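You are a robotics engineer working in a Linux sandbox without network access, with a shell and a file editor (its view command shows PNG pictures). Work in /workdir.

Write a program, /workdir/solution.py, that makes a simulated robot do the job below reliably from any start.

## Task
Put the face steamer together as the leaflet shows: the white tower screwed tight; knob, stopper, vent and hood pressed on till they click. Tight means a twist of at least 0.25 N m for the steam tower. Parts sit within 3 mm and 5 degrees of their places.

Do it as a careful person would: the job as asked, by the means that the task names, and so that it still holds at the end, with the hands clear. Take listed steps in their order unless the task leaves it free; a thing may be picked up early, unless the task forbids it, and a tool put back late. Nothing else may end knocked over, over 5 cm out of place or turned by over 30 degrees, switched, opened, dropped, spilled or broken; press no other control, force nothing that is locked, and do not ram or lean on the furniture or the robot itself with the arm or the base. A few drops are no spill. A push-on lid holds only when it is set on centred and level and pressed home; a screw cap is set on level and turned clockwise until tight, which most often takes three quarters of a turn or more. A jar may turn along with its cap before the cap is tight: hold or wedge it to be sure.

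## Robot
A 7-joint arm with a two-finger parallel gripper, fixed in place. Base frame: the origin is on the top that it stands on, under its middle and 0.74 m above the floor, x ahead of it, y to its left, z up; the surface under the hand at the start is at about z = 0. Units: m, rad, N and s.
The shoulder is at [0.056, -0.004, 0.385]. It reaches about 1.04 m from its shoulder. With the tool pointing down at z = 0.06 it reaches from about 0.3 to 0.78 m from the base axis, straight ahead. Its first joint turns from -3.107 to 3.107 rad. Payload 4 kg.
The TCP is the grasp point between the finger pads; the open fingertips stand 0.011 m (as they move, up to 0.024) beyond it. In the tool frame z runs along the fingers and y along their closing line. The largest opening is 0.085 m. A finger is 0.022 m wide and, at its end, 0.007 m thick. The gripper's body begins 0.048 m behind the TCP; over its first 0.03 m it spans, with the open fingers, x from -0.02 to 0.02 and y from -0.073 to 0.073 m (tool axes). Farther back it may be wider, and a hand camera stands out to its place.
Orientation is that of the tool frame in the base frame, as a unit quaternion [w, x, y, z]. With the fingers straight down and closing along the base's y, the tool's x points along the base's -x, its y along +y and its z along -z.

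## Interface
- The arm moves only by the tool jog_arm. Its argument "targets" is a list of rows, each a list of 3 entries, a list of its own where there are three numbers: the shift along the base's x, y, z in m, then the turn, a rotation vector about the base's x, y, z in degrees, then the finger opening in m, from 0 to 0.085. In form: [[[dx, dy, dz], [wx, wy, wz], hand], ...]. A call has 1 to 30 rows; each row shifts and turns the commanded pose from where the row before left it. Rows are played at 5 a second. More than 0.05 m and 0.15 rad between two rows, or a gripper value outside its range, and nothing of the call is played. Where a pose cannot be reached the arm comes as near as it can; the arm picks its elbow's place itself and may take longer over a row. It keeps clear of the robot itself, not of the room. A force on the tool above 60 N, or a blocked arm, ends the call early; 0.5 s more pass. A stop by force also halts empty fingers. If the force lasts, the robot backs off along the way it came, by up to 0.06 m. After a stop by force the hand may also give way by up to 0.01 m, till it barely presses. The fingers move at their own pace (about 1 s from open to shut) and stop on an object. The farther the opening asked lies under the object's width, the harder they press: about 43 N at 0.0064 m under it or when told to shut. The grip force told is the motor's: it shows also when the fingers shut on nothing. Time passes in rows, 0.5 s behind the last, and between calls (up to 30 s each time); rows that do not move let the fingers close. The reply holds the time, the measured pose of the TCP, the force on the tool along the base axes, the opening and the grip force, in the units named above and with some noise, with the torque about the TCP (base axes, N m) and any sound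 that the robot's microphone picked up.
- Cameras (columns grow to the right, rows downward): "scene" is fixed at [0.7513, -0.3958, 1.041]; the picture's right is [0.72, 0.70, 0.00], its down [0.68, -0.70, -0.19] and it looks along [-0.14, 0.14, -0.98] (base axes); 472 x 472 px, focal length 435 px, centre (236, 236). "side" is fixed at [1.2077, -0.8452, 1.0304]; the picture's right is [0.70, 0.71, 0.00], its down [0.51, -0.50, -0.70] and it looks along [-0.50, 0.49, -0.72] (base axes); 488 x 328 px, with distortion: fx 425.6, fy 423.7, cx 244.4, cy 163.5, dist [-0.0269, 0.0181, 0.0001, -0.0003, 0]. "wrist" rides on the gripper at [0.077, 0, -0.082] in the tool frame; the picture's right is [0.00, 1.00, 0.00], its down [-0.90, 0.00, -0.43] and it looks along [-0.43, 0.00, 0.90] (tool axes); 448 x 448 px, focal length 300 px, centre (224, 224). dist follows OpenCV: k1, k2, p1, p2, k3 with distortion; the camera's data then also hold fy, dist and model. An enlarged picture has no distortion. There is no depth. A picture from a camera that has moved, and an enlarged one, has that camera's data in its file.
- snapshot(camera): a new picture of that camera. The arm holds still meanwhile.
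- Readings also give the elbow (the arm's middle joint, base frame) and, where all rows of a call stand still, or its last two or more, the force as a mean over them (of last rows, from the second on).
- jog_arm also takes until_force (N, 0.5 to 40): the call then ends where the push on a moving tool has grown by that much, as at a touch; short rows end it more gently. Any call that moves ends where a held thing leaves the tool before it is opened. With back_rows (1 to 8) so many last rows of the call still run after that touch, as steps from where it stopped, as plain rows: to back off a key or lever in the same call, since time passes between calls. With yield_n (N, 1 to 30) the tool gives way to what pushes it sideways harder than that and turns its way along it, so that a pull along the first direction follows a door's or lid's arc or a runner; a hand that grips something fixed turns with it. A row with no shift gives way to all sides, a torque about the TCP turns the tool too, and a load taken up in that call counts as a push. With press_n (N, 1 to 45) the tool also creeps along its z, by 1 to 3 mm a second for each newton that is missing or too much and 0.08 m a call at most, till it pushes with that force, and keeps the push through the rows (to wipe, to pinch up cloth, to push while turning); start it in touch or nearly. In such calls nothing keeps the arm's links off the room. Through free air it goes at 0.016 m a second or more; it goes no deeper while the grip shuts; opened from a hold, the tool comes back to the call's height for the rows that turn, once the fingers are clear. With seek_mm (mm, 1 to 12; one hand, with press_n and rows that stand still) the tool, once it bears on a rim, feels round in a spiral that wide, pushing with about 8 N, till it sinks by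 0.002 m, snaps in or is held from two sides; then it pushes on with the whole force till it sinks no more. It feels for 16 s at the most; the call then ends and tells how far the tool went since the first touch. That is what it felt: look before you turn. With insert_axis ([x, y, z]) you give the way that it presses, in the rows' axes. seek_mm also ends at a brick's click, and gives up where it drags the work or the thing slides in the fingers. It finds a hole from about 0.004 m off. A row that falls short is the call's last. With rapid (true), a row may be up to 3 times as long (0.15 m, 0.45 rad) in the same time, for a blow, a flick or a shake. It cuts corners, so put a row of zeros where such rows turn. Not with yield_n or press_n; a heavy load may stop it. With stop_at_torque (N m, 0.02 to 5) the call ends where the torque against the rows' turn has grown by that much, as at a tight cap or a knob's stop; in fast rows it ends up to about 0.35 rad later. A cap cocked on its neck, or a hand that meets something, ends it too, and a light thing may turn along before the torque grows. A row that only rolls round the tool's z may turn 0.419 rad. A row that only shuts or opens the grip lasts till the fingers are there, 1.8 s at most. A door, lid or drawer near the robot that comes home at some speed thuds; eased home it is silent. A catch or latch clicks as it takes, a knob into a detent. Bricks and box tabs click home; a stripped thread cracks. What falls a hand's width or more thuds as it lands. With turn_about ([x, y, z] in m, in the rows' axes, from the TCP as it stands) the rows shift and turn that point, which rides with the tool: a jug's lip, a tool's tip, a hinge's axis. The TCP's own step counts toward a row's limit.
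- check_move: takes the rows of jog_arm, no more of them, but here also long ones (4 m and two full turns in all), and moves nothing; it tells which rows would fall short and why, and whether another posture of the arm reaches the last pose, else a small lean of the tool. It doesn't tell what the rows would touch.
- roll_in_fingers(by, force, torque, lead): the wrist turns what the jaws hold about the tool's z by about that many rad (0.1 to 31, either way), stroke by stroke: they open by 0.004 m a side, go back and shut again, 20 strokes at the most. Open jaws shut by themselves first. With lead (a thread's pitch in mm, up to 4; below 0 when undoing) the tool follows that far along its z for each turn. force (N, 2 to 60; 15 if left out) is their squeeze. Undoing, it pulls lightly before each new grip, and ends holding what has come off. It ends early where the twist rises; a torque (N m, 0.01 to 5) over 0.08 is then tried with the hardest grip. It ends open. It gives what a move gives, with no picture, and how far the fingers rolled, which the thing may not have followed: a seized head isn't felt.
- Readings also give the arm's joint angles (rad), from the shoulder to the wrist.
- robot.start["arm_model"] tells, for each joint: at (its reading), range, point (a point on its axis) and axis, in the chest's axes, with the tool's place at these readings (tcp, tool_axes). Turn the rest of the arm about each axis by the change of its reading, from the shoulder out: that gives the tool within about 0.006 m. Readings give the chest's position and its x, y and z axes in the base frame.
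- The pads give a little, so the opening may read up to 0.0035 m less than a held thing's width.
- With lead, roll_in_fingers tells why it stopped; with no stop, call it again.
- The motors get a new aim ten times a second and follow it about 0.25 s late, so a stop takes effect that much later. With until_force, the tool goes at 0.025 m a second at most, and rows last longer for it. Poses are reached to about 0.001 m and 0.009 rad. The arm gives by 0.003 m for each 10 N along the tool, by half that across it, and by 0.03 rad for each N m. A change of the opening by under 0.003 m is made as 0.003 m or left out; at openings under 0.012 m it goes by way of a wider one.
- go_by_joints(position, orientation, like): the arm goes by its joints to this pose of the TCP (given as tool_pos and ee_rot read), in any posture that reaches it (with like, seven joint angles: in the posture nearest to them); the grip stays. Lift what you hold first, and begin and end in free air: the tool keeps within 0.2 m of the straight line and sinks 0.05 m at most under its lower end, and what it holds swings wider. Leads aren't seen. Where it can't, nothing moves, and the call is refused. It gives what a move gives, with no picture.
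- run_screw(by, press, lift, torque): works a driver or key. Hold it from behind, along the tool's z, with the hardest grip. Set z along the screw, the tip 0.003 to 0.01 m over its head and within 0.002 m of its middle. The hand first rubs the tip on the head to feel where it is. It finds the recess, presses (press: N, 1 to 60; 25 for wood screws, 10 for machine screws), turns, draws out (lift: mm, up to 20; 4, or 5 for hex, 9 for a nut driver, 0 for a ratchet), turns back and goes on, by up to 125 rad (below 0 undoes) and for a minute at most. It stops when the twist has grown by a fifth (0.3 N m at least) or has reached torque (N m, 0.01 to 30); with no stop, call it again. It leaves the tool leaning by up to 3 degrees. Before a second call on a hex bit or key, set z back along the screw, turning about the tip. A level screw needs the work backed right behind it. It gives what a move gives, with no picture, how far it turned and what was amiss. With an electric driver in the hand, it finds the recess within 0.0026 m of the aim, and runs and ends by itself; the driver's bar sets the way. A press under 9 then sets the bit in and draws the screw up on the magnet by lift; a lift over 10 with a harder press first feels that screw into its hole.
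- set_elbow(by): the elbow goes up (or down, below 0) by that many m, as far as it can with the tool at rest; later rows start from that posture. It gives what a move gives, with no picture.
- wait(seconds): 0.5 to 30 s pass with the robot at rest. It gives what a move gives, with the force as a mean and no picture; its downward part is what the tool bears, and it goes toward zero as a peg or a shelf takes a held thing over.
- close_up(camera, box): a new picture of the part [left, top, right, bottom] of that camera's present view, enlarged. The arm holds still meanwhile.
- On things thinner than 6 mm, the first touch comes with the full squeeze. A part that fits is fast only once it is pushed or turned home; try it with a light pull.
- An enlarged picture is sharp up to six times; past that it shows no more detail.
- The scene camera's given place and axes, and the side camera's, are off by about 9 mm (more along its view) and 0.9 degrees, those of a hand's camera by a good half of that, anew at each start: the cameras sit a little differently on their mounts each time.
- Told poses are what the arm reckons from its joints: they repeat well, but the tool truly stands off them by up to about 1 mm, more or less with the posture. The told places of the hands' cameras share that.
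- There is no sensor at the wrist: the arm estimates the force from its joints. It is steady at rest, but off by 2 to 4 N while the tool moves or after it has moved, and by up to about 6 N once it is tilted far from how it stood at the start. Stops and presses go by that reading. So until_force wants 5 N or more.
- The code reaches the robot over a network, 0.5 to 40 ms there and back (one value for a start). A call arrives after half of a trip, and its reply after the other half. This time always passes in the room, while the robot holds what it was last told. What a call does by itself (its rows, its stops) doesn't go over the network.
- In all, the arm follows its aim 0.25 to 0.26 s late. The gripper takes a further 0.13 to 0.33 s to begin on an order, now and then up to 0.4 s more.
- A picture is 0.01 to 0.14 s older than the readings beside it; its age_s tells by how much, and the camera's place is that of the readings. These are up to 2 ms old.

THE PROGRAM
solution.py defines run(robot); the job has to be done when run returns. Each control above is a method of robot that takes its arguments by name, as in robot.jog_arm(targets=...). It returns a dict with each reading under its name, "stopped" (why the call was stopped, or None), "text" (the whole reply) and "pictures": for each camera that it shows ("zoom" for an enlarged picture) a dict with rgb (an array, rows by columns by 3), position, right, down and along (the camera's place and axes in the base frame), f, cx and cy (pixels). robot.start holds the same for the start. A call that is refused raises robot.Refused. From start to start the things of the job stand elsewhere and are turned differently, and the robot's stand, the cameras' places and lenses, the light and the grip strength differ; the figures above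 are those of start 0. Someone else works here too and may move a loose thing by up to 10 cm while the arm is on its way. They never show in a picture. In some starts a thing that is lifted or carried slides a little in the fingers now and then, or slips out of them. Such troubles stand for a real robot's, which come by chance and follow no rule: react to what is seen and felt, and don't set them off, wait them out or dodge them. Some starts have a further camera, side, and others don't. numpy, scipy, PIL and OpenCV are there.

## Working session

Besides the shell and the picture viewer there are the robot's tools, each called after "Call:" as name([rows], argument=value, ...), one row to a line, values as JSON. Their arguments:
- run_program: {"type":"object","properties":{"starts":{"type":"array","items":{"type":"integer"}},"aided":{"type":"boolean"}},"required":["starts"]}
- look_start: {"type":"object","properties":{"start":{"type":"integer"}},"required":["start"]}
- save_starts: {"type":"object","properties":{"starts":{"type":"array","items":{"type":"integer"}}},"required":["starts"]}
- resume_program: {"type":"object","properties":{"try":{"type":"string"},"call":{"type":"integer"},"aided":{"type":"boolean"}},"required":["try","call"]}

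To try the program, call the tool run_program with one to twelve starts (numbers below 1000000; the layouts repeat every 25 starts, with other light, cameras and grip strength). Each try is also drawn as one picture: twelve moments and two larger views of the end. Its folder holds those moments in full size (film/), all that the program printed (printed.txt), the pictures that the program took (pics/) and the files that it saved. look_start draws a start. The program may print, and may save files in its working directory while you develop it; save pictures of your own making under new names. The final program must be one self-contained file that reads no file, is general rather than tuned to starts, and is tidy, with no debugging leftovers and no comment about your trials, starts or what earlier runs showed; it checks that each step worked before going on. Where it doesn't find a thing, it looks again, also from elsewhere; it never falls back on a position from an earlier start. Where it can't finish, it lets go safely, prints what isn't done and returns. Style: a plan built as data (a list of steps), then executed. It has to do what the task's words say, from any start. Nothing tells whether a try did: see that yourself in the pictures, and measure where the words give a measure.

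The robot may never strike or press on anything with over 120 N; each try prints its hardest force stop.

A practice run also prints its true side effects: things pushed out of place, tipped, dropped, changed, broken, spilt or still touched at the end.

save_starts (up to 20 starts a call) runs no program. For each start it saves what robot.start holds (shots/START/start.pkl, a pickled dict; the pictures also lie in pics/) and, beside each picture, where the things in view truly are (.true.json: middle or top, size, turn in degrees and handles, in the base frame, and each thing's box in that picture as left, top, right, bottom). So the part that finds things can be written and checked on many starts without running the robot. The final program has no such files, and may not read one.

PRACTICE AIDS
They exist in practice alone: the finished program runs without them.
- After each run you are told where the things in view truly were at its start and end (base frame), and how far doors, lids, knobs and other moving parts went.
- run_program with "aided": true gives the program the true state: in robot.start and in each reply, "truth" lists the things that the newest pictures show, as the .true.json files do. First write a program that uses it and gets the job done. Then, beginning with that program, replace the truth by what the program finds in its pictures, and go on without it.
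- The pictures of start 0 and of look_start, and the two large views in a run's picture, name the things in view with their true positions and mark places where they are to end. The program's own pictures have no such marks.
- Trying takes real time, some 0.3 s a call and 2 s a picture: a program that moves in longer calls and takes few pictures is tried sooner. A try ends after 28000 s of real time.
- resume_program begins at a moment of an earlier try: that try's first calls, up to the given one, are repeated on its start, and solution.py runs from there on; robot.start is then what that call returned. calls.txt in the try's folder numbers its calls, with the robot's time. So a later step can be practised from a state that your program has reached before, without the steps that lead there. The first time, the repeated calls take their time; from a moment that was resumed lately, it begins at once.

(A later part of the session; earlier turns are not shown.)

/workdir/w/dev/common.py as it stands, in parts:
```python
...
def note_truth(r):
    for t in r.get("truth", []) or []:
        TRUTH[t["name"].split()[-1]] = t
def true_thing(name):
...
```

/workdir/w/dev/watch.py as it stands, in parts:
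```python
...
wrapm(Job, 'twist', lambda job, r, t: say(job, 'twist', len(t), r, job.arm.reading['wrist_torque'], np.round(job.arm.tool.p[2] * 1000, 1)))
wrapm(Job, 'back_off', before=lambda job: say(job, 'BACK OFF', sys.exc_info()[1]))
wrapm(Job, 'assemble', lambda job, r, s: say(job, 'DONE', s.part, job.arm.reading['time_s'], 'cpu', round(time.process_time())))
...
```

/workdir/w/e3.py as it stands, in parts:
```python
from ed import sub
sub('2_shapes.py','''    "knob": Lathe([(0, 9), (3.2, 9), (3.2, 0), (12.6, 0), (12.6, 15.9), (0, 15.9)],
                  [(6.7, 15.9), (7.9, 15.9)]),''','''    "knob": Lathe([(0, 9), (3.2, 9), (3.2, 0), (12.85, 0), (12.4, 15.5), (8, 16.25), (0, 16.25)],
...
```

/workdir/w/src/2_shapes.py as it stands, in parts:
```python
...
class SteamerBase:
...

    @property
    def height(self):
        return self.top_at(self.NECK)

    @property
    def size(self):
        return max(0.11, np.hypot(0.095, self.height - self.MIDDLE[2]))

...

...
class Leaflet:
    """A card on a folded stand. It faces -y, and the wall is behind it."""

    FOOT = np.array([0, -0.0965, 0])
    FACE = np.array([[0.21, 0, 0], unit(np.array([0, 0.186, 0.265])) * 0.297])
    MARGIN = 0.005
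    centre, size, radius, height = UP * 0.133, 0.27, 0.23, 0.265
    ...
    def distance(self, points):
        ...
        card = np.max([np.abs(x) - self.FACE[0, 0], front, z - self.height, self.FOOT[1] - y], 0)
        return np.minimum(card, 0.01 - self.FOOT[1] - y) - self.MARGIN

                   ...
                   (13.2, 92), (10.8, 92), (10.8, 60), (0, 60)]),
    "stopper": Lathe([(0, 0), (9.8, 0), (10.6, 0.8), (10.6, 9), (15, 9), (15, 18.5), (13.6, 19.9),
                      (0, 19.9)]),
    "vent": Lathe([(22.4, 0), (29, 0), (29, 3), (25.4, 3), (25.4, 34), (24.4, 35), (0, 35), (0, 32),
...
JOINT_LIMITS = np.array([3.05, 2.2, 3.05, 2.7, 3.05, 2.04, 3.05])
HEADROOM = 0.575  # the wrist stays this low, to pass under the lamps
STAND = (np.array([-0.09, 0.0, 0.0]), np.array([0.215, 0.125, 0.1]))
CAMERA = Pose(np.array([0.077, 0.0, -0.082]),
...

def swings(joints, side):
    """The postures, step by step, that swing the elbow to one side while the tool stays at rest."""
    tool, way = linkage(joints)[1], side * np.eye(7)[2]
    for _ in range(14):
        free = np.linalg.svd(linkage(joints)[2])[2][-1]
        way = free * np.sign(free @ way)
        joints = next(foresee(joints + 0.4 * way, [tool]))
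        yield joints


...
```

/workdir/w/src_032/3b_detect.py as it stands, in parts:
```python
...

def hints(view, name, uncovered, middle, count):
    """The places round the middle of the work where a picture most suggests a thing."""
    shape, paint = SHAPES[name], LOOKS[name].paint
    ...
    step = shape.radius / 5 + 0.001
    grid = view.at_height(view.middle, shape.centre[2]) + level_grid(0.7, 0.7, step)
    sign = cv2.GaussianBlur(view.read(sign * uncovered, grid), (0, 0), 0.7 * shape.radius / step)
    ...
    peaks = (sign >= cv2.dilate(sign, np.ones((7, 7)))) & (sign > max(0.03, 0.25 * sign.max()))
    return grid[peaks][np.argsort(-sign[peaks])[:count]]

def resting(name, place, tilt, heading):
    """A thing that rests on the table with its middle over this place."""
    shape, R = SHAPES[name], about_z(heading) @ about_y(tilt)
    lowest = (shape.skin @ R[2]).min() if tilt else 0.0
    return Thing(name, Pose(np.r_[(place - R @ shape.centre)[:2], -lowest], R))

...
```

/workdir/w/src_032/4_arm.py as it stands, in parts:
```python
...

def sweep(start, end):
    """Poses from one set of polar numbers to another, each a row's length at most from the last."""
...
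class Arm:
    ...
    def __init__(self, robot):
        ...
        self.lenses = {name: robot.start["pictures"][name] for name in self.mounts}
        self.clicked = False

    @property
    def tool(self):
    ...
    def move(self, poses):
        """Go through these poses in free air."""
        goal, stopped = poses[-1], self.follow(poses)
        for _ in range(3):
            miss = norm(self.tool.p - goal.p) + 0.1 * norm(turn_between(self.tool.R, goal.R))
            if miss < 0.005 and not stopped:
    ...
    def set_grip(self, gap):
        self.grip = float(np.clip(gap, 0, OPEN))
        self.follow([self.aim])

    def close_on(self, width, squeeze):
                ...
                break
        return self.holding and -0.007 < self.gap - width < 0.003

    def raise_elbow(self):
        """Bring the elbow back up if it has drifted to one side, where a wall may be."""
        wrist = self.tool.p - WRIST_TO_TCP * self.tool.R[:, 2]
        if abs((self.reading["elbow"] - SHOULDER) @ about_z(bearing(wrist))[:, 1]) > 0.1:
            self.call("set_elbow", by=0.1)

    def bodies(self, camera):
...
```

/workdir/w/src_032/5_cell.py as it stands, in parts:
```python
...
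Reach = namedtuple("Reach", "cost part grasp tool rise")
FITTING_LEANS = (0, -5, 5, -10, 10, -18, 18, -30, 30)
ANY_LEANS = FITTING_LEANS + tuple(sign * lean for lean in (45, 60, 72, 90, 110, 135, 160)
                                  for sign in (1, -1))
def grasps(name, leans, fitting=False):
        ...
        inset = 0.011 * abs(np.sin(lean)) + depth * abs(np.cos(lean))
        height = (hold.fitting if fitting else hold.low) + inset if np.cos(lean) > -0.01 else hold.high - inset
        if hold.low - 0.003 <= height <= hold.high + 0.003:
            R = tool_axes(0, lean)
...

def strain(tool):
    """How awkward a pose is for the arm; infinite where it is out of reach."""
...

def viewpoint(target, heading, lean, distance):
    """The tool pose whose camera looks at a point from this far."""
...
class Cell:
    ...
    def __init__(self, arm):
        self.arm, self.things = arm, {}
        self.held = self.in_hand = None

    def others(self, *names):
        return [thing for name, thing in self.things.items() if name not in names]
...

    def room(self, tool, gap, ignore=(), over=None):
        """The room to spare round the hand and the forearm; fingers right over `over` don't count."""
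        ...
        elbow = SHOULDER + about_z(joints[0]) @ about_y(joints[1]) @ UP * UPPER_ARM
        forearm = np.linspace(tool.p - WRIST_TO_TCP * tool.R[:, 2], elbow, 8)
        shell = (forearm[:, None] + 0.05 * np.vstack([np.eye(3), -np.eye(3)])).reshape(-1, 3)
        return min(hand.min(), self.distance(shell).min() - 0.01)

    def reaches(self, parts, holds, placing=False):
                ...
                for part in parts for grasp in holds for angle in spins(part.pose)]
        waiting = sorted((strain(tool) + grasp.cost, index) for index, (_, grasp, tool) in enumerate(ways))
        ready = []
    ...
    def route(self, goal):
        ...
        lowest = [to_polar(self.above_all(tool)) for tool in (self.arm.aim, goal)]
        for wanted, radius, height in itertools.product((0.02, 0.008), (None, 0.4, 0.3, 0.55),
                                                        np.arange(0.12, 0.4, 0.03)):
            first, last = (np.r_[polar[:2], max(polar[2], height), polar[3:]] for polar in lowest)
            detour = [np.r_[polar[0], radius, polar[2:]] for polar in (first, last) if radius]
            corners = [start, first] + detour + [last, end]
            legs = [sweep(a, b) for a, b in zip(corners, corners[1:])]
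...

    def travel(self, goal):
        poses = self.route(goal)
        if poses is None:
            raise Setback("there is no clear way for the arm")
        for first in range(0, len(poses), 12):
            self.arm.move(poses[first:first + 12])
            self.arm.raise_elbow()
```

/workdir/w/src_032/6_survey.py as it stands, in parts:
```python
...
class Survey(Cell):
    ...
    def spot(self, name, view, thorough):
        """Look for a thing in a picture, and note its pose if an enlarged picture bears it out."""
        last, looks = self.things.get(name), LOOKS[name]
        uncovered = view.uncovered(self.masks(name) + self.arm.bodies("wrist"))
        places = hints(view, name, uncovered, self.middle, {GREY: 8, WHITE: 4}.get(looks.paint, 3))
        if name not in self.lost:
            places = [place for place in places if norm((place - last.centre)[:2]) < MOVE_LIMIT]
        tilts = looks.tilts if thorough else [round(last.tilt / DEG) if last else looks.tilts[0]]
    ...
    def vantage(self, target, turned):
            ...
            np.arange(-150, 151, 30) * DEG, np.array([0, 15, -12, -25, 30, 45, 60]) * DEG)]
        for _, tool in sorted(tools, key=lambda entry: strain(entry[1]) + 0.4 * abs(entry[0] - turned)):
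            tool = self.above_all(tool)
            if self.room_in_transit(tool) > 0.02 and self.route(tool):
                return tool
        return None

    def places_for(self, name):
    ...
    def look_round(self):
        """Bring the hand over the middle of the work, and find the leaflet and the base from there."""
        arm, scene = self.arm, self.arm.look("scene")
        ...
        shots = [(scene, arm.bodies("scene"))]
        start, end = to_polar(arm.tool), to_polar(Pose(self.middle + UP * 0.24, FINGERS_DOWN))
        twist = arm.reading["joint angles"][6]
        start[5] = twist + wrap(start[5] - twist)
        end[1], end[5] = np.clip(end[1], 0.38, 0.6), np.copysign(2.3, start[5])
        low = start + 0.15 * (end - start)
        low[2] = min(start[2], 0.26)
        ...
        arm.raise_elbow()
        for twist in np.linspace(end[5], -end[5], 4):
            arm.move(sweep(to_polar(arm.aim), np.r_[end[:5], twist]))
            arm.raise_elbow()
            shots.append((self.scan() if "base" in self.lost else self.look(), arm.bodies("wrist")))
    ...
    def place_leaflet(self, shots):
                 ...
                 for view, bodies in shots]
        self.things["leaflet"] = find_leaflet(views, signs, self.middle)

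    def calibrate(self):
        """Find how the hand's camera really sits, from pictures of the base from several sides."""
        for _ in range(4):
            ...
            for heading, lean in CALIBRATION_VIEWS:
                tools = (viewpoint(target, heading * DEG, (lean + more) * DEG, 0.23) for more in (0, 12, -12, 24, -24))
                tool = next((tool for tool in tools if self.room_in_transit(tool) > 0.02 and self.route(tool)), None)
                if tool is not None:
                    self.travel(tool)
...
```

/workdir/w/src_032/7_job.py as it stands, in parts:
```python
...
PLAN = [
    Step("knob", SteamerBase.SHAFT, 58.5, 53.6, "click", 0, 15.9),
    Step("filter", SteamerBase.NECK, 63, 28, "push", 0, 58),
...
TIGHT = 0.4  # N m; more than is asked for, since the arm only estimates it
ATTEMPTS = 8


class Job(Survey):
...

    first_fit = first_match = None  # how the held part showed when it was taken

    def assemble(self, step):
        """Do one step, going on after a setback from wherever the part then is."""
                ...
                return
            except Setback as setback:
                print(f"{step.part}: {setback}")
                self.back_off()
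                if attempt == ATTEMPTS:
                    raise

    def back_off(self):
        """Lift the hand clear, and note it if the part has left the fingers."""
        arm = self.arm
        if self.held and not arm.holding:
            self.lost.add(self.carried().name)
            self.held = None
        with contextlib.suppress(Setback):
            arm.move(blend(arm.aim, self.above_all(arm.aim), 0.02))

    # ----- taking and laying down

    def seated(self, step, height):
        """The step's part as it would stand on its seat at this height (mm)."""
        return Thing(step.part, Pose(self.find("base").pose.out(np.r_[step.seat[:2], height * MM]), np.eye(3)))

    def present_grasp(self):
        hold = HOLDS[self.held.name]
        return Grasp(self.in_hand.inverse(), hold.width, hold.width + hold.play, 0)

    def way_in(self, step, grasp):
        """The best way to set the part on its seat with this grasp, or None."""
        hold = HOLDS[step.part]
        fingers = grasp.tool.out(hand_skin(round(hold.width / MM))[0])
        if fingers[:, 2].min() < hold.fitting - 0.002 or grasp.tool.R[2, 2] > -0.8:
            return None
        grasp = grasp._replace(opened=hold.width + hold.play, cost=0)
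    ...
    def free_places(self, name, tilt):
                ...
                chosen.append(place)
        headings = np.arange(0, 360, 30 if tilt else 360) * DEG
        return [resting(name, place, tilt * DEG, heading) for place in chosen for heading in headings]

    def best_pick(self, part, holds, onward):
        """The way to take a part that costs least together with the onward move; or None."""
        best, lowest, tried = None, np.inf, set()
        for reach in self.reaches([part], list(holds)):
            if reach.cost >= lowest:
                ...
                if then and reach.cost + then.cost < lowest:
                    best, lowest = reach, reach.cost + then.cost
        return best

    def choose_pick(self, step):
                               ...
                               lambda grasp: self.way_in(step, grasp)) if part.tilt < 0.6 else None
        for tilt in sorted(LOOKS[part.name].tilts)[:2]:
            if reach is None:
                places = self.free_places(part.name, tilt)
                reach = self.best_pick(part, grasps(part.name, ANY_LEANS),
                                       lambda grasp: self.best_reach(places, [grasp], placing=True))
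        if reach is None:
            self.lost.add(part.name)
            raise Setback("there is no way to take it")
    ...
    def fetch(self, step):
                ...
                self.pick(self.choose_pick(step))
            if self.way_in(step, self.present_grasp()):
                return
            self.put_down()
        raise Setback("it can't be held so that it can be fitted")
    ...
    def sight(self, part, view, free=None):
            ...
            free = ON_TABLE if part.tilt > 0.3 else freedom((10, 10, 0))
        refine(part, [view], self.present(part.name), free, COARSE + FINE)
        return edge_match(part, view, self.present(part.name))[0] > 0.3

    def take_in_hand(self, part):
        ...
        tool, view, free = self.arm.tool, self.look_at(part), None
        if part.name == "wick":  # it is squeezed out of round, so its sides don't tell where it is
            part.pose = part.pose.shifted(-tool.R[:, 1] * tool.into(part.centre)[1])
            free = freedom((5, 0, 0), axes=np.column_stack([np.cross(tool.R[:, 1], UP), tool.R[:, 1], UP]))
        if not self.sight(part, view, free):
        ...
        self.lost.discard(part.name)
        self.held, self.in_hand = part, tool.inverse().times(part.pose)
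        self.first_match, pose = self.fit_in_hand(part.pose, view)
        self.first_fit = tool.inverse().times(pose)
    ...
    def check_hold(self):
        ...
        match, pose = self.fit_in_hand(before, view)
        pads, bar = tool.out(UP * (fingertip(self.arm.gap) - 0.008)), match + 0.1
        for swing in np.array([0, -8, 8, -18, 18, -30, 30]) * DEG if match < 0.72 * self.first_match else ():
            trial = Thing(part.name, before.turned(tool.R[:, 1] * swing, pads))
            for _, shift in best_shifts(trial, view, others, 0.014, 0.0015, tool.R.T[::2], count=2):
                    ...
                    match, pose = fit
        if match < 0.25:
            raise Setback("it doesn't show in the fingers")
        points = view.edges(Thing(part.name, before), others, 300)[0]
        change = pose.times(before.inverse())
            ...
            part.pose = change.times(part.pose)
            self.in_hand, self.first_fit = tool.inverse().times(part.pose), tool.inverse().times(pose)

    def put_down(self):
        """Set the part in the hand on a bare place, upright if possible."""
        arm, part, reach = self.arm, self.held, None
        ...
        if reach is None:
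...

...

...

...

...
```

```bash
cd /workdir; cat > w/e4.py <<'E'
from ed import sub
# ---- shapes
sub('2_shapes.py','''    "stopper": Lathe([(0, 0), (9.8, 0), (10.6, 0.8), (10.6, 9), (15, 9), (15, 18.5), (13.6, 19.9),
                      (0, 19.9)]),''','''    "stopper": Lathe([(0, 0), (9.8, 0), (10.6, 0.8), (10.6, 8.7), (14.8, 8.7), (14.8, 18.3),
                      (13.6, 19.9), (0, 19.9)]),''')
sub('2_shapes.py','''    """A card on a folded stand. It faces -y, and the wall is behind it."""

    FOOT = np.array([0, -0.0965, 0])
''','''    """A card on a folded stand. It faces -y, and the wall is behind it."""

    WALL = 0.107
    FOOT = np.array([0, -0.0965, 0])
''')
sub('2_shapes.py','np.minimum(card, 0.01 - self.FOOT[1] - y) - self.MARGIN','np.minimum(card, self.WALL - y) - self.MARGIN')
sub('2_shapes.py','''HEADROOM = 0.575  # the wrist stays this low, to pass under the lamps
''','''LINK_RADIUS = 0.055
# Lamps stand out from the wall: this high, this far, and no nearer than this to the robot's axis.
LAMP_HEIGHT, LAMP_REACH, LAMP_GAP = 0.68, 0.39, 0.29
HEADROOM = 0.575  # the wrist stays this low
''')
sub('2_shapes.py','''def swings(joints, side):
    """The postures, step by step, that swing the elbow to one side while the tool stays at rest."""
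    tool, way = linkage(joints)[1], side * np.eye(7)[2]
    for _ in range(14):
        free = np.linalg.svd(linkage(joints)[2])[2][-1]
        way = free * np.sign(free @ way)
        joints = next(foresee(joints + 0.4 * way, [tool]))
        yield joints
''','''def swing(joints):
    """How far the elbow is swung to the right from its highest place."""
    elbow, wrist = linkage(joints)[0][[3, 5]] - SHOULDER
    right = unit(np.cross(wrist, UP))
    return np.arctan2(elbow @ right, elbow @ np.cross(right, unit(wrist)))


def swings(joints, side):
    """The postures, step by step, that swing the elbow to one side while the tool stays at rest."""
    tool, way = linkage(joints)[1], side * np.eye(7)[2]
    for _ in range(24):
        free = np.linalg.svd(linkage(joints)[2])[2][-1]
        way = free * np.sign(free @ way)
        before, joints = swing(joints), next(foresee(joints + 0.4 * way, [tool]))
        if abs(swing(joints)) > max(1.5, abs(before)):
            return
        yield joints
''')
# ---- arm
sub('4_arm.py','''        self.clicked = False

''','''        self.clicked = self.loaded = False
        self.bumps = 0

''')
sub('4_arm.py','''    @property
    def gap(self):''','''    @property
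    def joints(self):
        return np.array(self.reading["joint angles"])

    @property
    def gap(self):''')
sub('4_arm.py','''        """Go through these poses in free air."""
        goal, stopped = poses[-1], self.follow(poses)
''','''        """Go through these poses in free air; if something is in the way, come back."""
        path, goal = [self.aim] + poses, poses[-1]
        stopped = self.follow(poses)
        if stopped and "blocked" in stopped:
            self.bumps += 1
            self.follow(path[:max(1, nearest(path, self.tool))][::-1])
        elif stopped and "left the tool" in stopped and not self.loaded:
            stopped = self.follow(poses[nearest(poses, self.tool):])
''')
sub('4_arm.py','''def sweep(start, end):''','''def separation(a, b):
    return norm(a.p - b.p) + 0.1 * norm(turn_between(a.R, b.R))


def nearest(poses, pose):
    """The index of the pose in a list that lies nearest to this one."""
    return int(np.argmin([separation(pose, other) for other in poses]))


def sweep(start, end):''')
sub('4_arm.py','miss = norm(self.tool.p - goal.p) + 0.1 * norm(turn_between(self.tool.R, goal.R))','miss = separation(self.tool, goal)')
sub('4_arm.py','''        self.grip = float(np.clip(gap, 0, OPEN))
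''','''        self.grip, self.loaded = float(np.clip(gap, 0, OPEN)), False
''')
sub('4_arm.py','''        return self.holding and -0.007 < self.gap - width < 0.003

    def raise_elbow(self):
        """Bring the elbow back up if it has drifted to one side, where a wall may be."""
        wrist = self.tool.p - WRIST_TO_TCP * self.tool.R[:, 2]
        if abs((self.reading["elbow"] - SHOULDER) @ about_z(bearing(wrist))[:, 1]) > 0.1:
            self.call("set_elbow", by=0.1)
''','''        self.loaded = self.holding and -0.007 < self.gap - width < 0.003
        return self.loaded

    def swing_elbow(self, postures):
        """Go through these postures while the tool stays where it is."""
        x, y, z, w = Rotation.from_matrix(self.aim.R).as_quat().tolist()
        for joints in postures:
            self.call("go_by_joints", position=self.aim.p.tolist(), orientation=[w, x, y, z],
                      like=joints.tolist())
            if self.reading["stopped"]:
                self.aim = self.tool
                raise Setback(f"the elbow could not be moved ({self.reading['stopped']})")
''')
# ---- cell
sub('5_cell.py','''(45, 60, 72, 90, 110, 135, 160)''','''(45, 60, 72, 90, 108, 120, 135, 150)''')
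sub('5_cell.py','''        height = (hold.fitting if fitting else hold.low) + inset if np.cos(lean) > -0.01 else hold.high - inset
''','''        if np.cos(lean) > -0.01:
            height = (hold.fitting if fitting else hold.low) + inset
        else:
            height = min(hold.high, SHAPES[name].height - 0.003) - inset
''')
s=open('/workdir/w/src/5_cell.py').read()
a=s.index('def strain(tool):'); b=s.index('def viewpoint')
open('/workdir/w/src/5_cell.py','w').write(s[:a]+s[b:])
sub('5_cell.py','''        self.held = self.in_hand = None
''','''        self.held = self.in_hand = None
        self.tuck = 0  # under the lamps, 1 or -1: the elbow is kept low, on the right or the left
''')
sub('5_cell.py','''    def room(self, tool, gap''','''    def strain(self, tool):
        """How awkward a pose is for the arm; infinite where it is out of reach."""
        joints = posture(tool)
        if joints is None or max(abs(joints[6]), abs(joints[6] - 1.1 * self.tuck)) > 2.75:
            return np.inf
        lean = np.arccos(-tool.R[2, 2].clip(-1, 1))
        sideways = abs(tool.R[:, 2] @ about_z(bearing(tool.p))[:, 1])
        stretch = max(0, 0.55 - joints[3], joints[3] - 2.35)
        return lean + 2 * sideways + 0.12 * (joints[6] - 0.4 * self.tuck) ** 2 + stretch

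    def room_round_forearm(self, elbow, wrist):
        forearm = np.linspace(wrist, elbow, 8)
        shell = forearm[:, None] + LINK_RADIUS * np.vstack([np.eye(3), -np.eye(3)])
        return self.distance(shell.reshape(-1, 3)).min() - 0.005

    def room(self, tool, gap''')
sub('5_cell.py','''        forearm = np.linspace(tool.p - WRIST_TO_TCP * tool.R[:, 2], elbow, 8)
        shell = (forearm[:, None] + 0.05 * np.vstack([np.eye(3), -np.eye(3)])).reshape(-1, 3)
        return min(hand.min(), self.distance(shell).min() - 0.01)
''','''        return min(hand.min(), self.room_round_forearm(elbow, tool.p - WRIST_TO_TCP * tool.R[:, 2]))
''')
sub('5_cell.py','sorted((strain(tool) + grasp.cost','sorted((self.strain(tool) + grasp.cost')
sub('5_cell.py','''        for wanted, radius, height in itertools.product((0.02, 0.008), (None, 0.4, 0.3, 0.55),
                                                        np.arange(0.12, 0.4, 0.03)):
            first, last = (np.r_[polar[:2], max(polar[2], height), polar[3:]] for polar in lowest)
            detour = [np.r_[polar[0], radius, polar[2:]] for polar in (first, last) if radius]
''','''        for wanted, (radius, leaning), height in itertools.product((0.02, 0.008), DETOURS,
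                                                                   np.arange(0.12, 0.4, 0.03)):
            first, last = (np.r_[polar[:2], max(polar[2], height), polar[3:]] for polar in lowest)
            detour = [np.r_[polar[0], radius, polar[2], polar[3:5] * leaning, polar[5]]
                      for polar in (first, last) if radius]
''')
sub('5_cell.py','''FITTING_LEANS = (0''','''# Ways round to a goal: at which radius, and how much of its lean the tool keeps meanwhile.
DETOURS = ((None, 1), (0.4, 1), (0.3, 1), (0.55, 1), (0.45, 0))
FITTING_LEANS = (0''')
sub('5_cell.py','''    def travel(self, goal):
        poses = self.route(goal)
        if poses is None:
            raise Setback("there is no clear way for the arm")
        for first in range(0, len(poses), 12):
            self.arm.move(poses[first:first + 12])
            self.arm.raise_elbow()
''','''    def risk(self, joints):
        """By how much a posture comes too near to the lamps, the wall, a thing or a joint's stop."""
        shoulder, elbow, wrist = linkage(joints)[0][1::2]
        room = self.room_round_forearm(elbow, wrist) + 0.01
        if "leaflet" in self.things:
            links = np.vstack([np.linspace(shoulder, elbow, 8)[4:], np.linspace(elbow, wrist, 12)])
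            _, y, z = self.things["leaflet"].pose.into(links).T
            beyond = np.maximum(Leaflet.WALL - LAMP_REACH - y, 0)
            under = np.maximum(LAMP_HEIGHT - z, (LAMP_HEIGHT + beyond - z) / 2 ** 0.5)
            gaps = np.c_[under, LAMP_GAP - norm((links - SHOULDER)[:, :2])]
            lamps = norm(gaps.clip(0)) + gaps.max(1).clip(None, 0) - 0.02 * self.arm.bumps
            room = min(room, np.minimum(lamps, Leaflet.WALL - 0.04 - y).min() - LINK_RADIUS)
        return max(0, 0.01 - room) + 0.1 * max(0, 0.15 + (abs(joints) - JOINT_LIMITS).max())

    def mind_elbow(self, poses):
        """Swing the elbow, if need be, so that the arm keeps clear along these poses."""
        def cost(joints):
            path = list(foresee(joints, poses[::-2][::-1]))
            return (100 * max(map(self.risk, path))
                    + 0.5 * np.mean([abs(swing(each) - 0.45 * self.tuck) for each in path]))

        present = self.arm.joints
        lowest, best = cost(present) - 0.12, []
        for side in (1, -1):
            passage, toll = [], 0.0
            for joints in swings(present, side):
                passage.append(joints)
                toll = max(toll, 200 * (self.risk(joints) - self.risk(present)))
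                if toll >= lowest:
                    break
                total = toll + cost(joints)
                if total < lowest:
                    lowest, best = total, list(passage)
        self.arm.swing_elbow(best)

    def go(self, poses):
        for first in range(0, len(poses), 12):
            self.mind_elbow(poses[first:first + 12])
            self.arm.move(poses[first:first + 12])

    def rise(self):
        self.go(blend(self.arm.aim, self.above_all(self.arm.aim), 0.02))

    def travel(self, goal):
        poses = self.route(goal)
        if poses is None:
            raise Setback("there is no clear way for the arm")
        self.go(poses)
''')
# ---- detect
sub('3b_detect.py','''def hints(view, name, uncovered, middle, count):
    """The places round the middle of the work where a picture most suggests a thing."""''','''def hints(view, name, uncovered, middle, count):
    """The places round a middle, and at its level, where a picture most suggests a thing."""''')
sub('3b_detect.py','''view.at_height(view.middle, shape.centre[2]) + level_grid''','''view.at_height(view.middle, middle[2] + shape.centre[2]) + level_grid''')
sub('3b_detect.py','''    return grid[peaks][np.argsort(-sign[peaks])[:count]]''','''    return list(grid[peaks][np.argsort(-sign[peaks])[:count]] - UP * shape.centre[2])''')
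sub('3b_detect.py','''    """A thing that rests on the table with its middle over this place."""''','''    """A thing that rests on this place, with its middle right over it."""''')
sub('3b_detect.py','''(place - R @ shape.centre)[:2], -lowest], R))''','''(place - R @ shape.centre)[:2], place[2] - lowest], R))''')
# ---- survey
sub('6_survey.py','''        last, looks = self.things.get(name), LOOKS[name]
        uncovered = view.uncovered(self.masks(name) + self.arm.bodies("wrist"))
        places = hints(view, name, uncovered, self.middle, {GREY: 8, WHITE: 4}.get(looks.paint, 3))
        if name not in self.lost:
''','''        last, looks, hand = self.things.get(name), LOOKS[name], self.arm.bodies("wrist")
        count = {GREY: 8, WHITE: 4}.get(looks.paint, 3)
        places = hints(view, name, view.uncovered(self.masks(name) + hand), self.middle, count)
        if thorough and name != "base" and "base" not in self.lost:  # it may have fallen on the base
            base = self.things["base"]
            top = (1 - view.uncovered([base.skin])) * view.uncovered(hand)
            places += [place for place in hints(view, name, top, base.pose.out(UP * base.shape.NECK), count)
                       if base.distance(place[None] - UP * 0.005) < 0]
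        if name not in self.lost:
''')
sub('6_survey.py','''        for _, tool in sorted(tools, key=lambda entry: strain(entry[1]) + 0.4 * abs(entry[0] - turned)):
            tool = self.above_all(tool)
            if self.room_in_transit(tool) > 0.02 and self.route(tool):
                return tool
        return None
''','''        tools.sort(key=lambda entry: self.strain(entry[1]) + 0.4 * abs(entry[0] - turned))
        return self.first_in_reach(self.above_all(tool) for _, tool in tools)

    def first_in_reach(self, tools):
        return next((tool for tool in tools if self.strain(tool) < np.inf
                     and self.room_in_transit(tool) > 0.02 and self.route(tool)), None)
''')
sub('6_survey.py','''        """Bring the hand over the middle of the work, and find the leaflet and the base from there."""''','''        """Draw the hand in, facing the work, and find the leaflet and the things from there."""''')
sub('6_survey.py','''to_polar(Pose(self.middle + UP * 0.24, FINGERS_DOWN))
        twist = arm.reading["joint angles"][6]
        start[5] = twist + wrap(start[5] - twist)
        end[1], end[5] = np.clip(end[1], 0.38, 0.6), np.copysign(2.3, start[5])
''','''np.array([bearing(self.middle), 0.38, 0.22, 0, 0, 0])
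        start[5] = arm.joints[6] + wrap(start[5] - arm.joints[6])
        end[5] = np.copysign(2.3, start[5])
''')
sub('6_survey.py','''        arm.raise_elbow()
        for twist in np.linspace(end[5], -end[5], 4):
            arm.move(sweep(to_polar(arm.aim), np.r_[end[:5], twist]))
            arm.raise_elbow()
''','''        for twist in np.linspace(end[5], -end[5], 4):
            self.go(sweep(to_polar(arm.aim), np.r_[end[:5], twist]))
''')
sub('6_survey.py','''        self.things["leaflet"] = find_leaflet(views, signs, self.middle)
''','''        self.things["leaflet"] = find_leaflet(views, signs, self.middle)
        shoulder, middle = self.things["leaflet"].pose.into(np.array([SHOULDER, self.middle]))
        self.tuck = np.sign(middle[0] - shoulder[0]) * (shoulder[1] > Leaflet.WALL - LAMP_REACH)
''')
sub('6_survey.py','''                tools = (viewpoint(target, heading * DEG, (lean + more) * DEG, 0.23) for more in (0, 12, -12, 24, -24))
                tool = next((tool for tool in tools if self.room_in_transit(tool) > 0.02 and self.route(tool)), None)
''','''                tool = self.first_in_reach(
                    viewpoint(target, share * heading * DEG, (lean + more) * DEG, 0.23)
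                    for more in (0, 12, -12, 24, -24) for share in (1, 0.7))
''')
# ---- job
sub('7_job.py','Step("knob", SteamerBase.SHAFT, 58.5, 53.6, "click", 0, 15.9)','Step("knob", SteamerBase.SHAFT, 56.5, 53.6, "click", 0, 16)')
sub('7_job.py','''ATTEMPTS = 8
''','''ATTEMPTS = 10
LYING_COST = 2  # a part that is set down on its side has to be taken once more
''')
sub('7_job.py','''    first_fit = first_match = None  # how the held part showed when it was taken
''','''    first_fit = first_match = None  # how the held part showed when it was taken
    regrip = False  # whether it is to be set down and taken anew
''')
sub('7_job.py','''                print(f"{step.part}: {setback}")
                self.back_off()
                if attempt == ATTEMPTS:
                    raise

    def back_off(self):
        """Lift the hand clear, and note it if the part has left the fingers."""
        arm = self.arm
        if self.held and not arm.holding:
            self.lost.add(self.carried().name)
            self.held = None
        with contextlib.suppress(Setback):
            arm.move(blend(arm.aim, self.above_all(arm.aim), 0.02))
''','''                print(f"{step.part}: {setback}")
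                self.back_off(step)
                if attempt == ATTEMPTS:
                    raise

    def back_off(self, step):
        """Lift the hand clear. A part that has left the fingers is expected right under them."""
        with contextlib.suppress(Setback):
            self.rise()
        if self.held and not self.arm.holding:
            part, self.held, self.arm.loaded = self.carried(), None, False
            if norm(self.things["base"].pose.into(part.pose.p)[:2] - step.seat[:2]) < 0.012:
                self.note_fitted(step, step.let_go)
            else:
                part.pose = resting(part.name, part.centre * [1, 1, 0], 0, 0).pose
                self.lost.add(part.name)

    def finish(self):
        """Set down whatever is still in the hand, and lift the hand clear."""
        with contextlib.suppress(Setback):
            if self.held:
                self.regrip = True
                self.put_down()
        with contextlib.suppress(Setback):
            if self.held:
                self.arm.feel(-UP * self.carried().centre[2], 6, 0.004)
                self.let_go(0.04)
        with contextlib.suppress(Setback):
            self.rise()
''')
sub('7_job.py','''        headings = np.arange(0, 360, 30 if tilt else 360) * DEG
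        return [resting(name, place, tilt * DEG, heading) for place in chosen for heading in headings]
''','''        if not tilt:
            return [resting(name, place, 0, 0) for place in chosen]
        lying = [resting(name, place, tilt * DEG, bearing(place) + heading * DEG)
                 for place in chosen for heading in (160, 180, 200)]
        return [thing for thing in lying
                if self.best_reach([thing], grasps(name, (30, -30, 45, -45, 60, -60)), placing=True)]

    def resting_places(self, name):
        """Bare places for the part, upright and on its side, each kind with what it adds in cost."""
        for tilt in sorted(LOOKS[name].tilts)[:2]:
            yield LYING_COST * bool(tilt), self.free_places(name, tilt)
''')
sub('7_job.py','''    def best_pick(self, part, holds, onward):
        """The way to take a part that costs least together with the onward move; or None."""
        best, lowest, tried = None, np.inf, set()
''','''    def best_pick(self, part, holds, onward, lowest=np.inf):
        """The way to take a part that costs least together with the onward move; or None."""
        best, tried = None, set()
''')
sub('7_job.py','''                    best, lowest = reach, reach.cost + then.cost
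''','''                    lowest = reach.cost + then.cost
                    best = reach._replace(cost=lowest)
''')
sub('7_job.py','''        for tilt in sorted(LOOKS[part.name].tilts)[:2]:
            if reach is None:
                places = self.free_places(part.name, tilt)
                reach = self.best_pick(part, grasps(part.name, ANY_LEANS),
                                       lambda grasp: self.best_reach(places, [grasp], placing=True))
        if reach is None:
''','''        for toll, places in () if reach else self.resting_places(part.name):
            reach = self.best_pick(part, grasps(part.name, ANY_LEANS),
                                   lambda grasp: self.best_reach(places, [grasp], placing=True),
                                   reach.cost - toll if reach else np.inf) or reach
        if reach is None:
''')
sub('7_job.py','''            if self.way_in(step, self.present_grasp()):
                return
''','''            if not self.regrip and self.way_in(step, self.present_grasp()):
                return
''')
sub('7_job.py','''        refine(part, [view], self.present(part.name), free, COARSE + FINE)
        return edge_match(part, view, self.present(part.name))[0] > 0.3
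''','''        others, fits = self.present(part.name), []
        near = best_shifts(part, view, others, 0.005, 0.001, unit(free[:3, :2].T), count=2)
        for shift, lengths in [(0, COARSE + FINE)] + [(shift, FINE) for _, shift in near]:
            trial = Thing(part.name, part.pose.shifted(shift))
            refine(trial, [view], others, free, lengths)
            fits.append((edge_match(trial, view, others)[0] - 0.03 * bool(fits), trial.pose))
        match, part.pose = max(fits, key=lambda fit: fit[0])
        return match > 0.3
''')
sub('7_job.py','''        if part.name == "wick":  # it is squeezed out of round, so its sides don't tell where it is
            part.pose = part.pose.shifted(-tool.R[:, 1] * tool.into(part.centre)[1])
''','''        if not HOLDS[part.name].offset:
            part.pose = part.pose.shifted(-tool.R[:, 1] * tool.into(part.centre)[1])
        if part.name == "wick":  # it is squeezed out of round, so its sides don't tell where it is
''')
sub('7_job.py','''        self.held, self.in_hand = part, tool.inverse().times(part.pose)
''','''        self.held, self.in_hand, self.regrip = part, tool.inverse().times(part.pose), False
''')
sub('7_job.py','''        pads, bar = tool.out(UP * (fingertip(self.arm.gap) - 0.008)), match + 0.1
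''','''        pads = tool.out(UP * (fingertip(self.arm.gap) - 0.008))
        bar = max(match + 0.15, 0.85 * self.first_match)
''')
sub('7_job.py','''        if match < 0.25:
            raise Setback("it doesn't show in the fingers")
''','''        if match < 0.22:
            self.regrip = True
            raise Setback("it doesn't show in the fingers")
''')
sub('7_job.py','''tool.inverse().times(part.pose), tool.inverse().times(pose)

    def put_down''','''tool.inverse().times(part.pose), tool.inverse().times(pose)
        if slide.mean() > 0.006:
            self.regrip = True
            raise Setback("it has slid in the fingers")

    def put_down''')
s=open('/workdir/w/src/7_job.py').read()
a=s.index('    def put_down(self):'); b=s.index('    def let_go(self')
s=s[:a]+'''    def put_down(self):
        """Set the part in the hand on a bare place, upright if possible."""
        arm, part = self.arm, self.held
        ways = [(reach.cost + toll, reach) for toll, places in self.resting_places(part.name)
                for reach in [self.best_reach(places, [self.present_grasp()], placing=True)] if reach]
        if not ways:
            raise Setback("there is no place to set it down")
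        reach = min(ways, key=lambda way: way[0])[1]
        self.travel(self.above_all(reach.tool.shifted(UP * reach.rise)))
        if not self.regrip:
            self.check_hold()
        reach = self.best_reach([reach.part], [self.present_grasp()], placing=True) or reach
        arm.follow(blend(arm.aim, reach.tool.shifted(UP * 0.008), 0.012), until_force=9)
        for _ in range(2):
            height = arm.tool.p[2] - reach.tool.p[2]
            if height > 0.004:
                arm.feel(-UP * (height + (0.003 if part.name == "wick" else 0.012)), 6)
        if self.regrip or abs(arm.tool.p[2] - reach.tool.p[2]) > 0.005:
            self.lost.add(part.name)
        try:
            self.let_go(part.shape.height)
        finally:
            part.pose = Pose(np.r_[part.pose.p[:2], reach.part.pose.p[2]], reach.part.pose.R)

'''+s[b:]
open('/workdir/w/src/7_job.py','w').write(s)
sub('7_job.py','''        for force in (6, 14, np.clip(0.5 * arm.grip_force, 14, 26)):
            if self.foot_height() > step.let_go + 1.5:
                arm.feel(UP * (step.let_go - 3 - self.foot_height()) * MM, force)
        if self.foot_height() > step.let_go + 2:
            arm.press(12, 2, seek_mm=3)
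            arm.press(2, 4)
        self.check_hold()
        if self.foot_height() > step.let_go + 2.5:
            raise Setback("it does not go onto its seat")
''','''        firmest = float(np.clip(0.5 * arm.grip_force, 14, 26))
        for force, stuck_above in ((6, np.inf), (12, top - 3), (firmest, 0)):
            if self.foot_height() > step.let_go + 1.5:
                arm.feel(UP * (step.let_go - 3 - self.foot_height()) * MM, force)
            if self.foot_height() > max(step.let_go + 2, stuck_above):
                arm.press(12, 2, seek_mm=3)
                arm.press(2, 4)
        self.check_hold()
        if self.foot_height() > step.let_go + 2.5 or self.held.tilt > 9 * DEG:
            self.regrip = True
            raise Setback("it does not go onto its seat")
''')
sub('7_job.py','''        self.arm.move(blend(self.arm.aim, self.above_all(self.arm.aim), 0.02))
''','''        self.rise()
''',2)
sub('7_job.py','costs = np.array([strain(tool) if','costs = np.array([self.strain(tool) if')
sub('7_job.py','''        self.see_on_seat(step)
        turned, tight = 0.0, False
''','''        self.see_on_seat(step)
        self.mind_elbow([tool.shifted(UP * reach.rise) for tool in tools])
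        turned, tight = 0.0, False
''')
sub('7_job.py','''tools[:1 + np.argmin([norm(turn_between(arm.tool.R, tool.R)) for tool in tools])]]''','''tools[:1 + nearest(tools, arm.tool)]]''')
sub('7_job.py','''                arm.raise_elbow()
''','')
sub('7_job.py','''    except Setback as setback:
        print(f"Stopped: {setback}. Not fitted: {', '.join(step.part for step in steps)}.")
        with contextlib.suppress(Setback):
            if job.held:
                job.put_down()
    job.back_off()''','''    except Setback as setback:
        print(f"Stopped: {setback}. Not fitted: {', '.join(step.part for step in steps)}.")
    finally:
        job.finish()''')
E
cd w; python3 e4.py; cd ..; sed -i "s/wrapm(Job, 'back_off', before=lambda job: say/wrapm(Job, 'back_off', before=lambda job, step: say/" w/dev/watch.py; sed -i 's/TRUTH\[t\["name"\].split()\[-1\]\] = t/TRUTH[t["name"].split()[-1] if t["name"] != "crank knob" else "crank"] = t/' w/dev/common.py; python3 w/build.py; python3 -m pyflakes solution.py 2>&1 | head; grep -n "nearest" w/src/3_vision.py
```

```text
python3.13: No module named pyflakes
89:    def nearest_edges(self, pixels, normals, blur):
109:            nearest = (rays[:, 0] * (other.centre - points)).sum(1)
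110:            passing = points + rays[:, 0] * np.maximum(nearest, 0)[:, None]
114:                depths = np.maximum(nearest[close, None] + depths, 0.002)
159:            offset, weight = view.nearest_edges(view.project(points), normals, blur)
189:    offset, weight = view.nearest_edges(view.project(points), view.normals(points, directions), blur)
```

```bash
cd /workdir; sed -i 's/def finish(self):/def leave(self):/; s/job.finish()/job.leave()/; s/for swing in np.array(\[0, -8/for angle in np.array([0, -8/; s/tool.R\[:, 1\] \* swing, pads/tool.R[:, 1] * angle, pads/; s/ nearest(tools/ closest(tools/' w/src/7_job.py; sed -i 's/def nearest(poses/def closest(poses/; s/nearest(path/closest(path/; s/nearest(poses/closest(poses/' w/src/4_arm.py
cat > w/leafs.py <<'E'
exec(open('/workdir/w/data.py').read())
leaf=pickle.load(open('/workdir/w/leaf.pkl','rb'))
for s in range(20):
    st=load(s)
    class R: start=st
    arm=Arm(R); views=[View(st['pictures']['scene'],np.zeros(6)),View(st['pictures']['wrist'],np.zeros(6),0.085)]
    th=[true_thing(n) for n in LOOKS]
    signs=[leaflet_signs(v,v.uncovered(arm.bodies(c)+[t.skin for t in th])) for v,c in zip(views,('scene','wrist'))]
    L=find_leaflet(views,signs,views[0].at_height(views[0].middle,0)).pose
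    print(s,np.round(L.into(SHOULDER)[:2],2),round(np.arctan2(L.R[1,0],L.R[0,0])/DEG), np.round(L.p-leaf[s][0],2) if s in leaf else '')
    leaf.setdefault(s,tuple(L))
pickle.dump(leaf,open('/workdir/w/leaf_all.pkl','wb'))
E
python3 w/leafs.py
cat > w/kin.py <<'E'
"""kin.py mode starts...: kinematic dry run; mode 0 = as laid out, n>0 = parts tipped at random (seed n)"""
exec(open('/workdir/w/data.py').read())
import time, io
leaf=pickle.load(open('/workdir/w/leaf_all.pkl','rb'))
class Robot:
    class Refused(Exception): pass
    def __init__(s,st):
        s.start=st; s.q=np.array(st['joint angles']); s.T=linkage(s.q)[1]; s.gap=0.085; s.path=[]; s.n=s.hops=0; s.job=None; s.width=None
        st.update(s.read())
    def read(s,stopped=None):
        pl,T,_=linkage(s.q); x,y,z,w=Rotation.from_matrix(T.R).as_quat(); s.n+=1
        held=s.width is not None and s.gap<s.width
        return {'tool_pos':T.p,'ee_rot':[w,x,y,z],'joint angles':s.q,'elbow':pl[3],'finger_gap':s.width if held else s.gap,'grip_force':40*held,'contact_force':[0,0,0],'wrist_torque':[0,0,0],'text':'heard: click','stopped':stopped}
    def jog_arm(s,targets,**o):
        for d,w,g in targets:
            assert norm(d)<=0.05 and norm(w)*DEG<=0.15
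            T=Pose(s.T.p+d,turn(np.array(w)*DEG)@s.T.R); s.gap=g
            if 'until_force' in o and s.job.held and T.times(s.job.in_hand).out(s.job.held.shape.skin)[:,2].min()<-0.0015: return s.read('touch')
            s.T=T; s.q=next(foresee(s.q,[s.T])); s.path.append(s.q)
        return s.read()
    def go_by_joints(s,position,orientation,like):
        s.q=next(foresee(s.q+0.85*(np.array(like)-s.q),[s.T])); s.path.append(s.q); s.hops+=1; return s.read()
    def snapshot(s,camera): return s.start
class Dry(Job):
    log=None
    def scan(s,thorough=()): pass
    def look(s,*a): s.carried()
    def find(s,name,*a):
        if name in s.lost: s.lost.discard(name); s.log.append('refind')
        return s.things[name]
    def sight(s,*a): return True
    def fit_in_hand(s,pose,view): return 1,pose
    def check_hold(s): pass
    def sight_seat(s,step): pass
    def see_on_seat(s,step): return s.seated(step,step.home)
    def pick(s,reach):
        s.arm.robot.width=HOLDS[reach.part.name].width; s.log.append(f"{reach.part.name[:4]}{reach.part.tilt/DEG:.0f}:{reach.cost:.1f}" if reach.part.tilt>0.1 or reach.cost>2 else '')
        super().pick(reach)
    def let_go(s,r): super().let_go(r); s.arm.robot.width=None
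    def screw(s,step): s.arm.robot.width=HOLDS['tower'].width; s.k=0; super().screw(step); s.arm.robot.width=None
    def twist(s,tools): s.arm.follow(tools); s.k+=1; s.log.append(f'tw{len(tools)}'*(s.k==1)); return s.k==2
mode=int(sys.argv[1])
for st_no in map(int,sys.argv[2:]):
    t0=time.process_time(); st=load(st_no); SHAPES['base']=SteamerBase(); rb=Robot(st); job=rb.job=Dry(Arm(rb)); job.log=[]
    job.things={n:true_thing(n) for n in LOOKS}; job.things['base'].pose=Pose(job.things['base'].pose.p*[1,1,0],job.things['base'].pose.R)
    L=Pose(*leaf[st_no]); job.lost=set(); job.calibrated=True; job.seen_at=[t.centre for t in job.things.values()]
    rng=np.random.default_rng(mode*100+st_no)
    for n in LOOKS if mode else ():
        if n!='base':
            for _ in range(50):
                t=resting(n,job.things[n].centre*[1,1,0]+rng.normal(size=3)*[0.03,0.03,0],rng.choice(LOOKS[n].tilts)*DEG,rng.uniform(0,7))
                if job.distance(t.skin,(n,),table=False).min()>0.01 and Thing('leaflet',L).distance(t.skin).min()>0.01: job.things[n]=t; break
    sc=View(st['pictures']['scene'],np.zeros(6)); job.middle=sc.at_height(sc.middle,0); arm=job.arm
    start,end=to_polar(arm.tool),np.array([bearing(job.middle),0.38,0.22,0,0,0]); start[5]=arm.joints[6]+wrap(start[5]-arm.joints[6]); end[5]=np.copysign(2.3,start[5])
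    low=start+0.15*(end-start); low[2]=min(start[2],0.26); arm.move(sweep(start,low)+sweep(low,end))
    for tw in np.linspace(end[5],-end[5],4): job.go(sweep(to_polar(arm.aim),np.r_[end[:5],tw]))
    n0=len(rb.path); job.things['leaflet']=Thing('leaflet',L); sh,mi=L.into(np.array([SHOULDER,job.middle])); job.tuck=np.sign(mi[0]-sh[0])*(sh[1]>Leaflet.WALL-LAMP_REACH)
    out=io.StringIO(); k=0
    with contextlib.redirect_stdout(out):
        target=job.things['base'].pose.p+UP*0.05
        for heading,lean in CALIBRATION_VIEWS:
            tool=job.first_in_reach(viewpoint(target,share*heading*DEG,(lean+more)*DEG,0.23) for more in (0,12,-12,24,-24) for share in (1,0.7))
            if tool is not None: job.travel(tool); k+=1
        for n in LOOKS:
            tool=job.vantage(job.things[n].centre*[1,1,0],0)
            if tool is None: print('no vantage',n)
            else: job.travel(tool)
        ATTEMPTS=2
        for step in PLAN:
            try: job.assemble(step)
            except Setback as e:
                job.held=None; rb.width=None; job.note_fitted(step,step.home)
    P=np.array(rb.path); worst=[]
    # rod: 0.33 ahead of the shoulder where the robot is by the wall, else anywhere near its usual place
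    xs=[sh[0]+0.33,sh[0]+0.4,sh[0]-0.3] if job.tuck else [-0.26,-0.2,-0.14]
    rod=np.vstack([[x,y,0.685+max(0,-0.26-y)] for x in xs for y in np.arange(-0.42,0.11,0.02)]); rod=L.out(rod)
    for q in P:
        a,b,c=linkage(q)[0][1::2]; pts=np.vstack([np.linspace(a,b,8),np.linspace(b,c,12)]); worst.append(norm(pts[:,None]-rod).min()-0.052)
    sw=np.array([swing(q) for q in P])/DEG
    print(st_no,'tuck',job.tuck,'cal',k,'calls',rb.n,'hops',rb.hops,'lamp %.0f/%.0f'%(min(worst[:n0])*1000,min(worst[n0:])*1000),'sw %.0f..%.0f'%(sw[n0:].min(),sw[n0:].max()),'lim %.2f'%(np.abs(P)-JOINT_LIMITS).max(),'cpu %.0f'%(time.process_time()-t0),' '.join(filter(None,job.log)),[l for l in out.getvalue().split('\n') if l and 'in place' not in l],flush=True)
E
(python3 w/kin.py 0 0 1 2 3 4 5 6 7 8 9 > /tmp/a.txt 2>&1 & python3 w/kin.py 0 10 11 12 13 14 15 16 17 18 19 > /tmp/b.txt 2>&1; wait); cat /tmp/a.txt /tmp/b.txt
```

```text
0 [-0.58 -0.1 ] 1 
1 [-0.62 -0.1 ] 1 [0.03 0.   0.  ]
2 [-0.56 -0.14] 46 [-0.   -0.01  0.  ]
3 [-0.6  -0.08] -47 [-0.   -0.01  0.  ]
4 [-0.61 -0.12] -1 [ 0. -0.  0.]
5 [-0.56 -0.57] 1 [0.02 0.02 0.  ]
6 [-0.6  -0.15] -2 [0.02 0.03 0.  ]
7 [-0.67 -0.51] 7 [ 0. -0.  0.]
8 [ 0.01 -0.65] -116 [ 0.08 -0.02  0.  ]
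9 [-0.54 -0.62] -1 [0.01 0.03 0.  ]
10 [-0.58 -0.11] 0 [-0.  0.  0.]
11 [-0.66 -0.51] 3 [ 0.01 -0.    0.  ]
12 [ 0.32 -0.48] -137 [-0.02  0.01  0.  ]
13 [-0.59 -0.03] 5 [ 0.01 -0.02  0.  ]
14 [-0.6  -0.07] 1 [-0.01  0.    0.  ]
15 [-0.59 -0.11] 1 
16 [-0.59 -0.15] -1 [0.01 0.03 0.  ]
17 [-0.64 -0.59] -1 
18 [-0.55 -0.07] -44 
19 [-0.56 -0.55] -44 
0 tuck 1.0 cal 6 calls 305 hops 52 lamp 28/33 sw 9..95 lim 0.23 cpu 11 towe90:2.8 tw24 []
1 tuck 1.0 cal 6 calls 283 hops 37 lamp 37/45 sw 8..83 lim 0.24 cpu 10 towe90:2.0 tw24 []
2 tuck 1.0 cal 6 calls 291 hops 44 lamp -41/23 sw 4..92 lim 0.54 cpu 11 towe90:2.3 tw24 []
3 tuck 1.0 cal 6 calls 344 hops 40 lamp -6/48 sw 7..76 lim -0.23 cpu 27 towe90:0.2 towe90:0.0 towe90:0.0 towe90:0.0 towe90:0.0 towe90:0.0 towe90:0.0 towe90:0.0 ["tower: it can't be held so that it can be fitted", "tower: it can't be held so that it can be fitted"]
4 tuck 1.0 cal 6 calls 352 hops 44 lamp -31/15 sw 9..79 lim -0.24 cpu 25 towe90:0.1 towe90:0.0 towe90:0.0 towe90:0.0 towe90:0.0 towe90:0.0 towe90:0.0 towe90:0.0 ["tower: it can't be held so that it can be fitted", "tower: it can't be held so that it can be fitted"]
5 tuck 0.0 cal 6 calls 294 hops 45 lamp 80/36 sw -11..37 lim -0.35 cpu 10 towe90:1.6 tw24 []
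6 tuck 1.0 cal 6 calls 361 hops 57 lamp -19/32 sw -7..64 lim -0.07 cpu 25 towe90:0.2 towe90:0.0 towe90:0.0 towe90:0.0 towe90:0.0 towe90:0.0 towe90:0.0 towe90:0.0 ["tower: it can't be held so that it can be fitted", "tower: it can't be held so that it can be fitted"]
7 tuck 0.0 cal 6 calls 304 hops 29 lamp 151/62 sw -17..41 lim -0.18 cpu 15 towe90:0.1 towe90:1.6 tw24 hood0:2.2 []
8 tuck -0.0 cal 6 calls 348 hops 43 lamp 3/31 sw -55..17 lim -0.27 cpu 26 towe90:0.1 towe90:0.0 towe90:0.0 towe90:0.0 towe90:0.0 towe90:0.0 towe90:0.0 towe90:0.0 ["tower: it can't be held so that it can be fitted", "tower: it can't be held so that it can be fitted", 'stopper: the arm did not get where it should (it fell short)']
9 tuck 0.0 cal 6 calls 273 hops 23 lamp 80/35 sw -9..29 lim -0.24 cpu 9 towe90:1.7 tw24 []
10 tuck 1.0 cal 6 calls 327 hops 76 lamp -28/-31 sw -78..62 lim 0.37 cpu 12 towe90:1.8 tw24 []
11 tuck 0.0 cal 6 calls 358 hops 35 lamp 129/43 sw -18..32 lim -0.27 cpu 28 towe90:1.7 towe90:0.0 towe90:0.0 towe90:0.0 towe90:0.0 towe90:0.0 towe90:0.0 towe90:0.0 hood0:2.2 ["tower: it can't be held so that it can be fitted", "tower: it can't be held so that it can be fitted"]
12 tuck -0.0 cal 6 calls 335 hops 31 lamp 158/64 sw -40..12 lim -0.36 cpu 21 towe90:0.8 towe90:0.0 towe90:0.0 towe90:0.0 towe90:0.0 towe90:0.0 towe90:0.0 towe90:0.0 ["tower: it can't be held so that it can be fitted", "tower: it can't be held so that it can be fitted"]
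13 tuck 1.0 cal 6 calls 374 hops 51 lamp 55/40 sw 8..77 lim -0.28 cpu 27 towe90:0.4 towe90:0.0 towe90:0.0 towe90:0.0 towe90:0.0 towe90:0.0 towe90:0.0 towe90:0.0 hood0:2.3 ["tower: it can't be held so that it can be fitted", "tower: it can't be held so that it can be fitted"]
14 tuck 1.0 cal 6 calls 304 hops 54 lamp 38/39 sw 8..74 lim 0.06 cpu 10 towe90:2.0 tw24 []
15 tuck 1.0 cal 6 calls 286 hops 36 lamp 31/54 sw 7..71 lim 0.14 cpu 11 towe90:3.0 tw24 []
16 tuck 1.0 cal 6 calls 360 hops 53 lamp 11/21 sw -5..72 lim 0.25 cpu 26 towe90:0.5 towe90:0.0 towe90:0.0 towe90:0.0 towe90:0.0 towe90:0.0 towe90:0.0 towe90:0.0 ["tower: it can't be held so that it can be fitted", "tower: it can't be held so that it can be fitted"]
17 tuck 0.0 cal 6 calls 263 hops 13 lamp 114/49 sw -9..30 lim -0.17 cpu 9 towe90:1.9 tw24 []
18 tuck 1.0 cal 6 calls 332 hops 31 lamp 47/52 sw 17..67 lim -0.21 cpu 25 towe90:0.1 towe90:0.0 towe90:0.0 towe90:0.0 towe90:0.0 towe90:0.0 towe90:0.0 towe90:0.0 ["tower: it can't be held so that it can be fitted", "tower: it can't be held so that it can be fitted"]
19 tuck 0.0 cal 6 calls 267 hops 58 lamp 113/34 sw -74..64 lim -0.21 cpu 10 refind ['tower: there is no way to take it', 'tower: there is no way to take it']
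```

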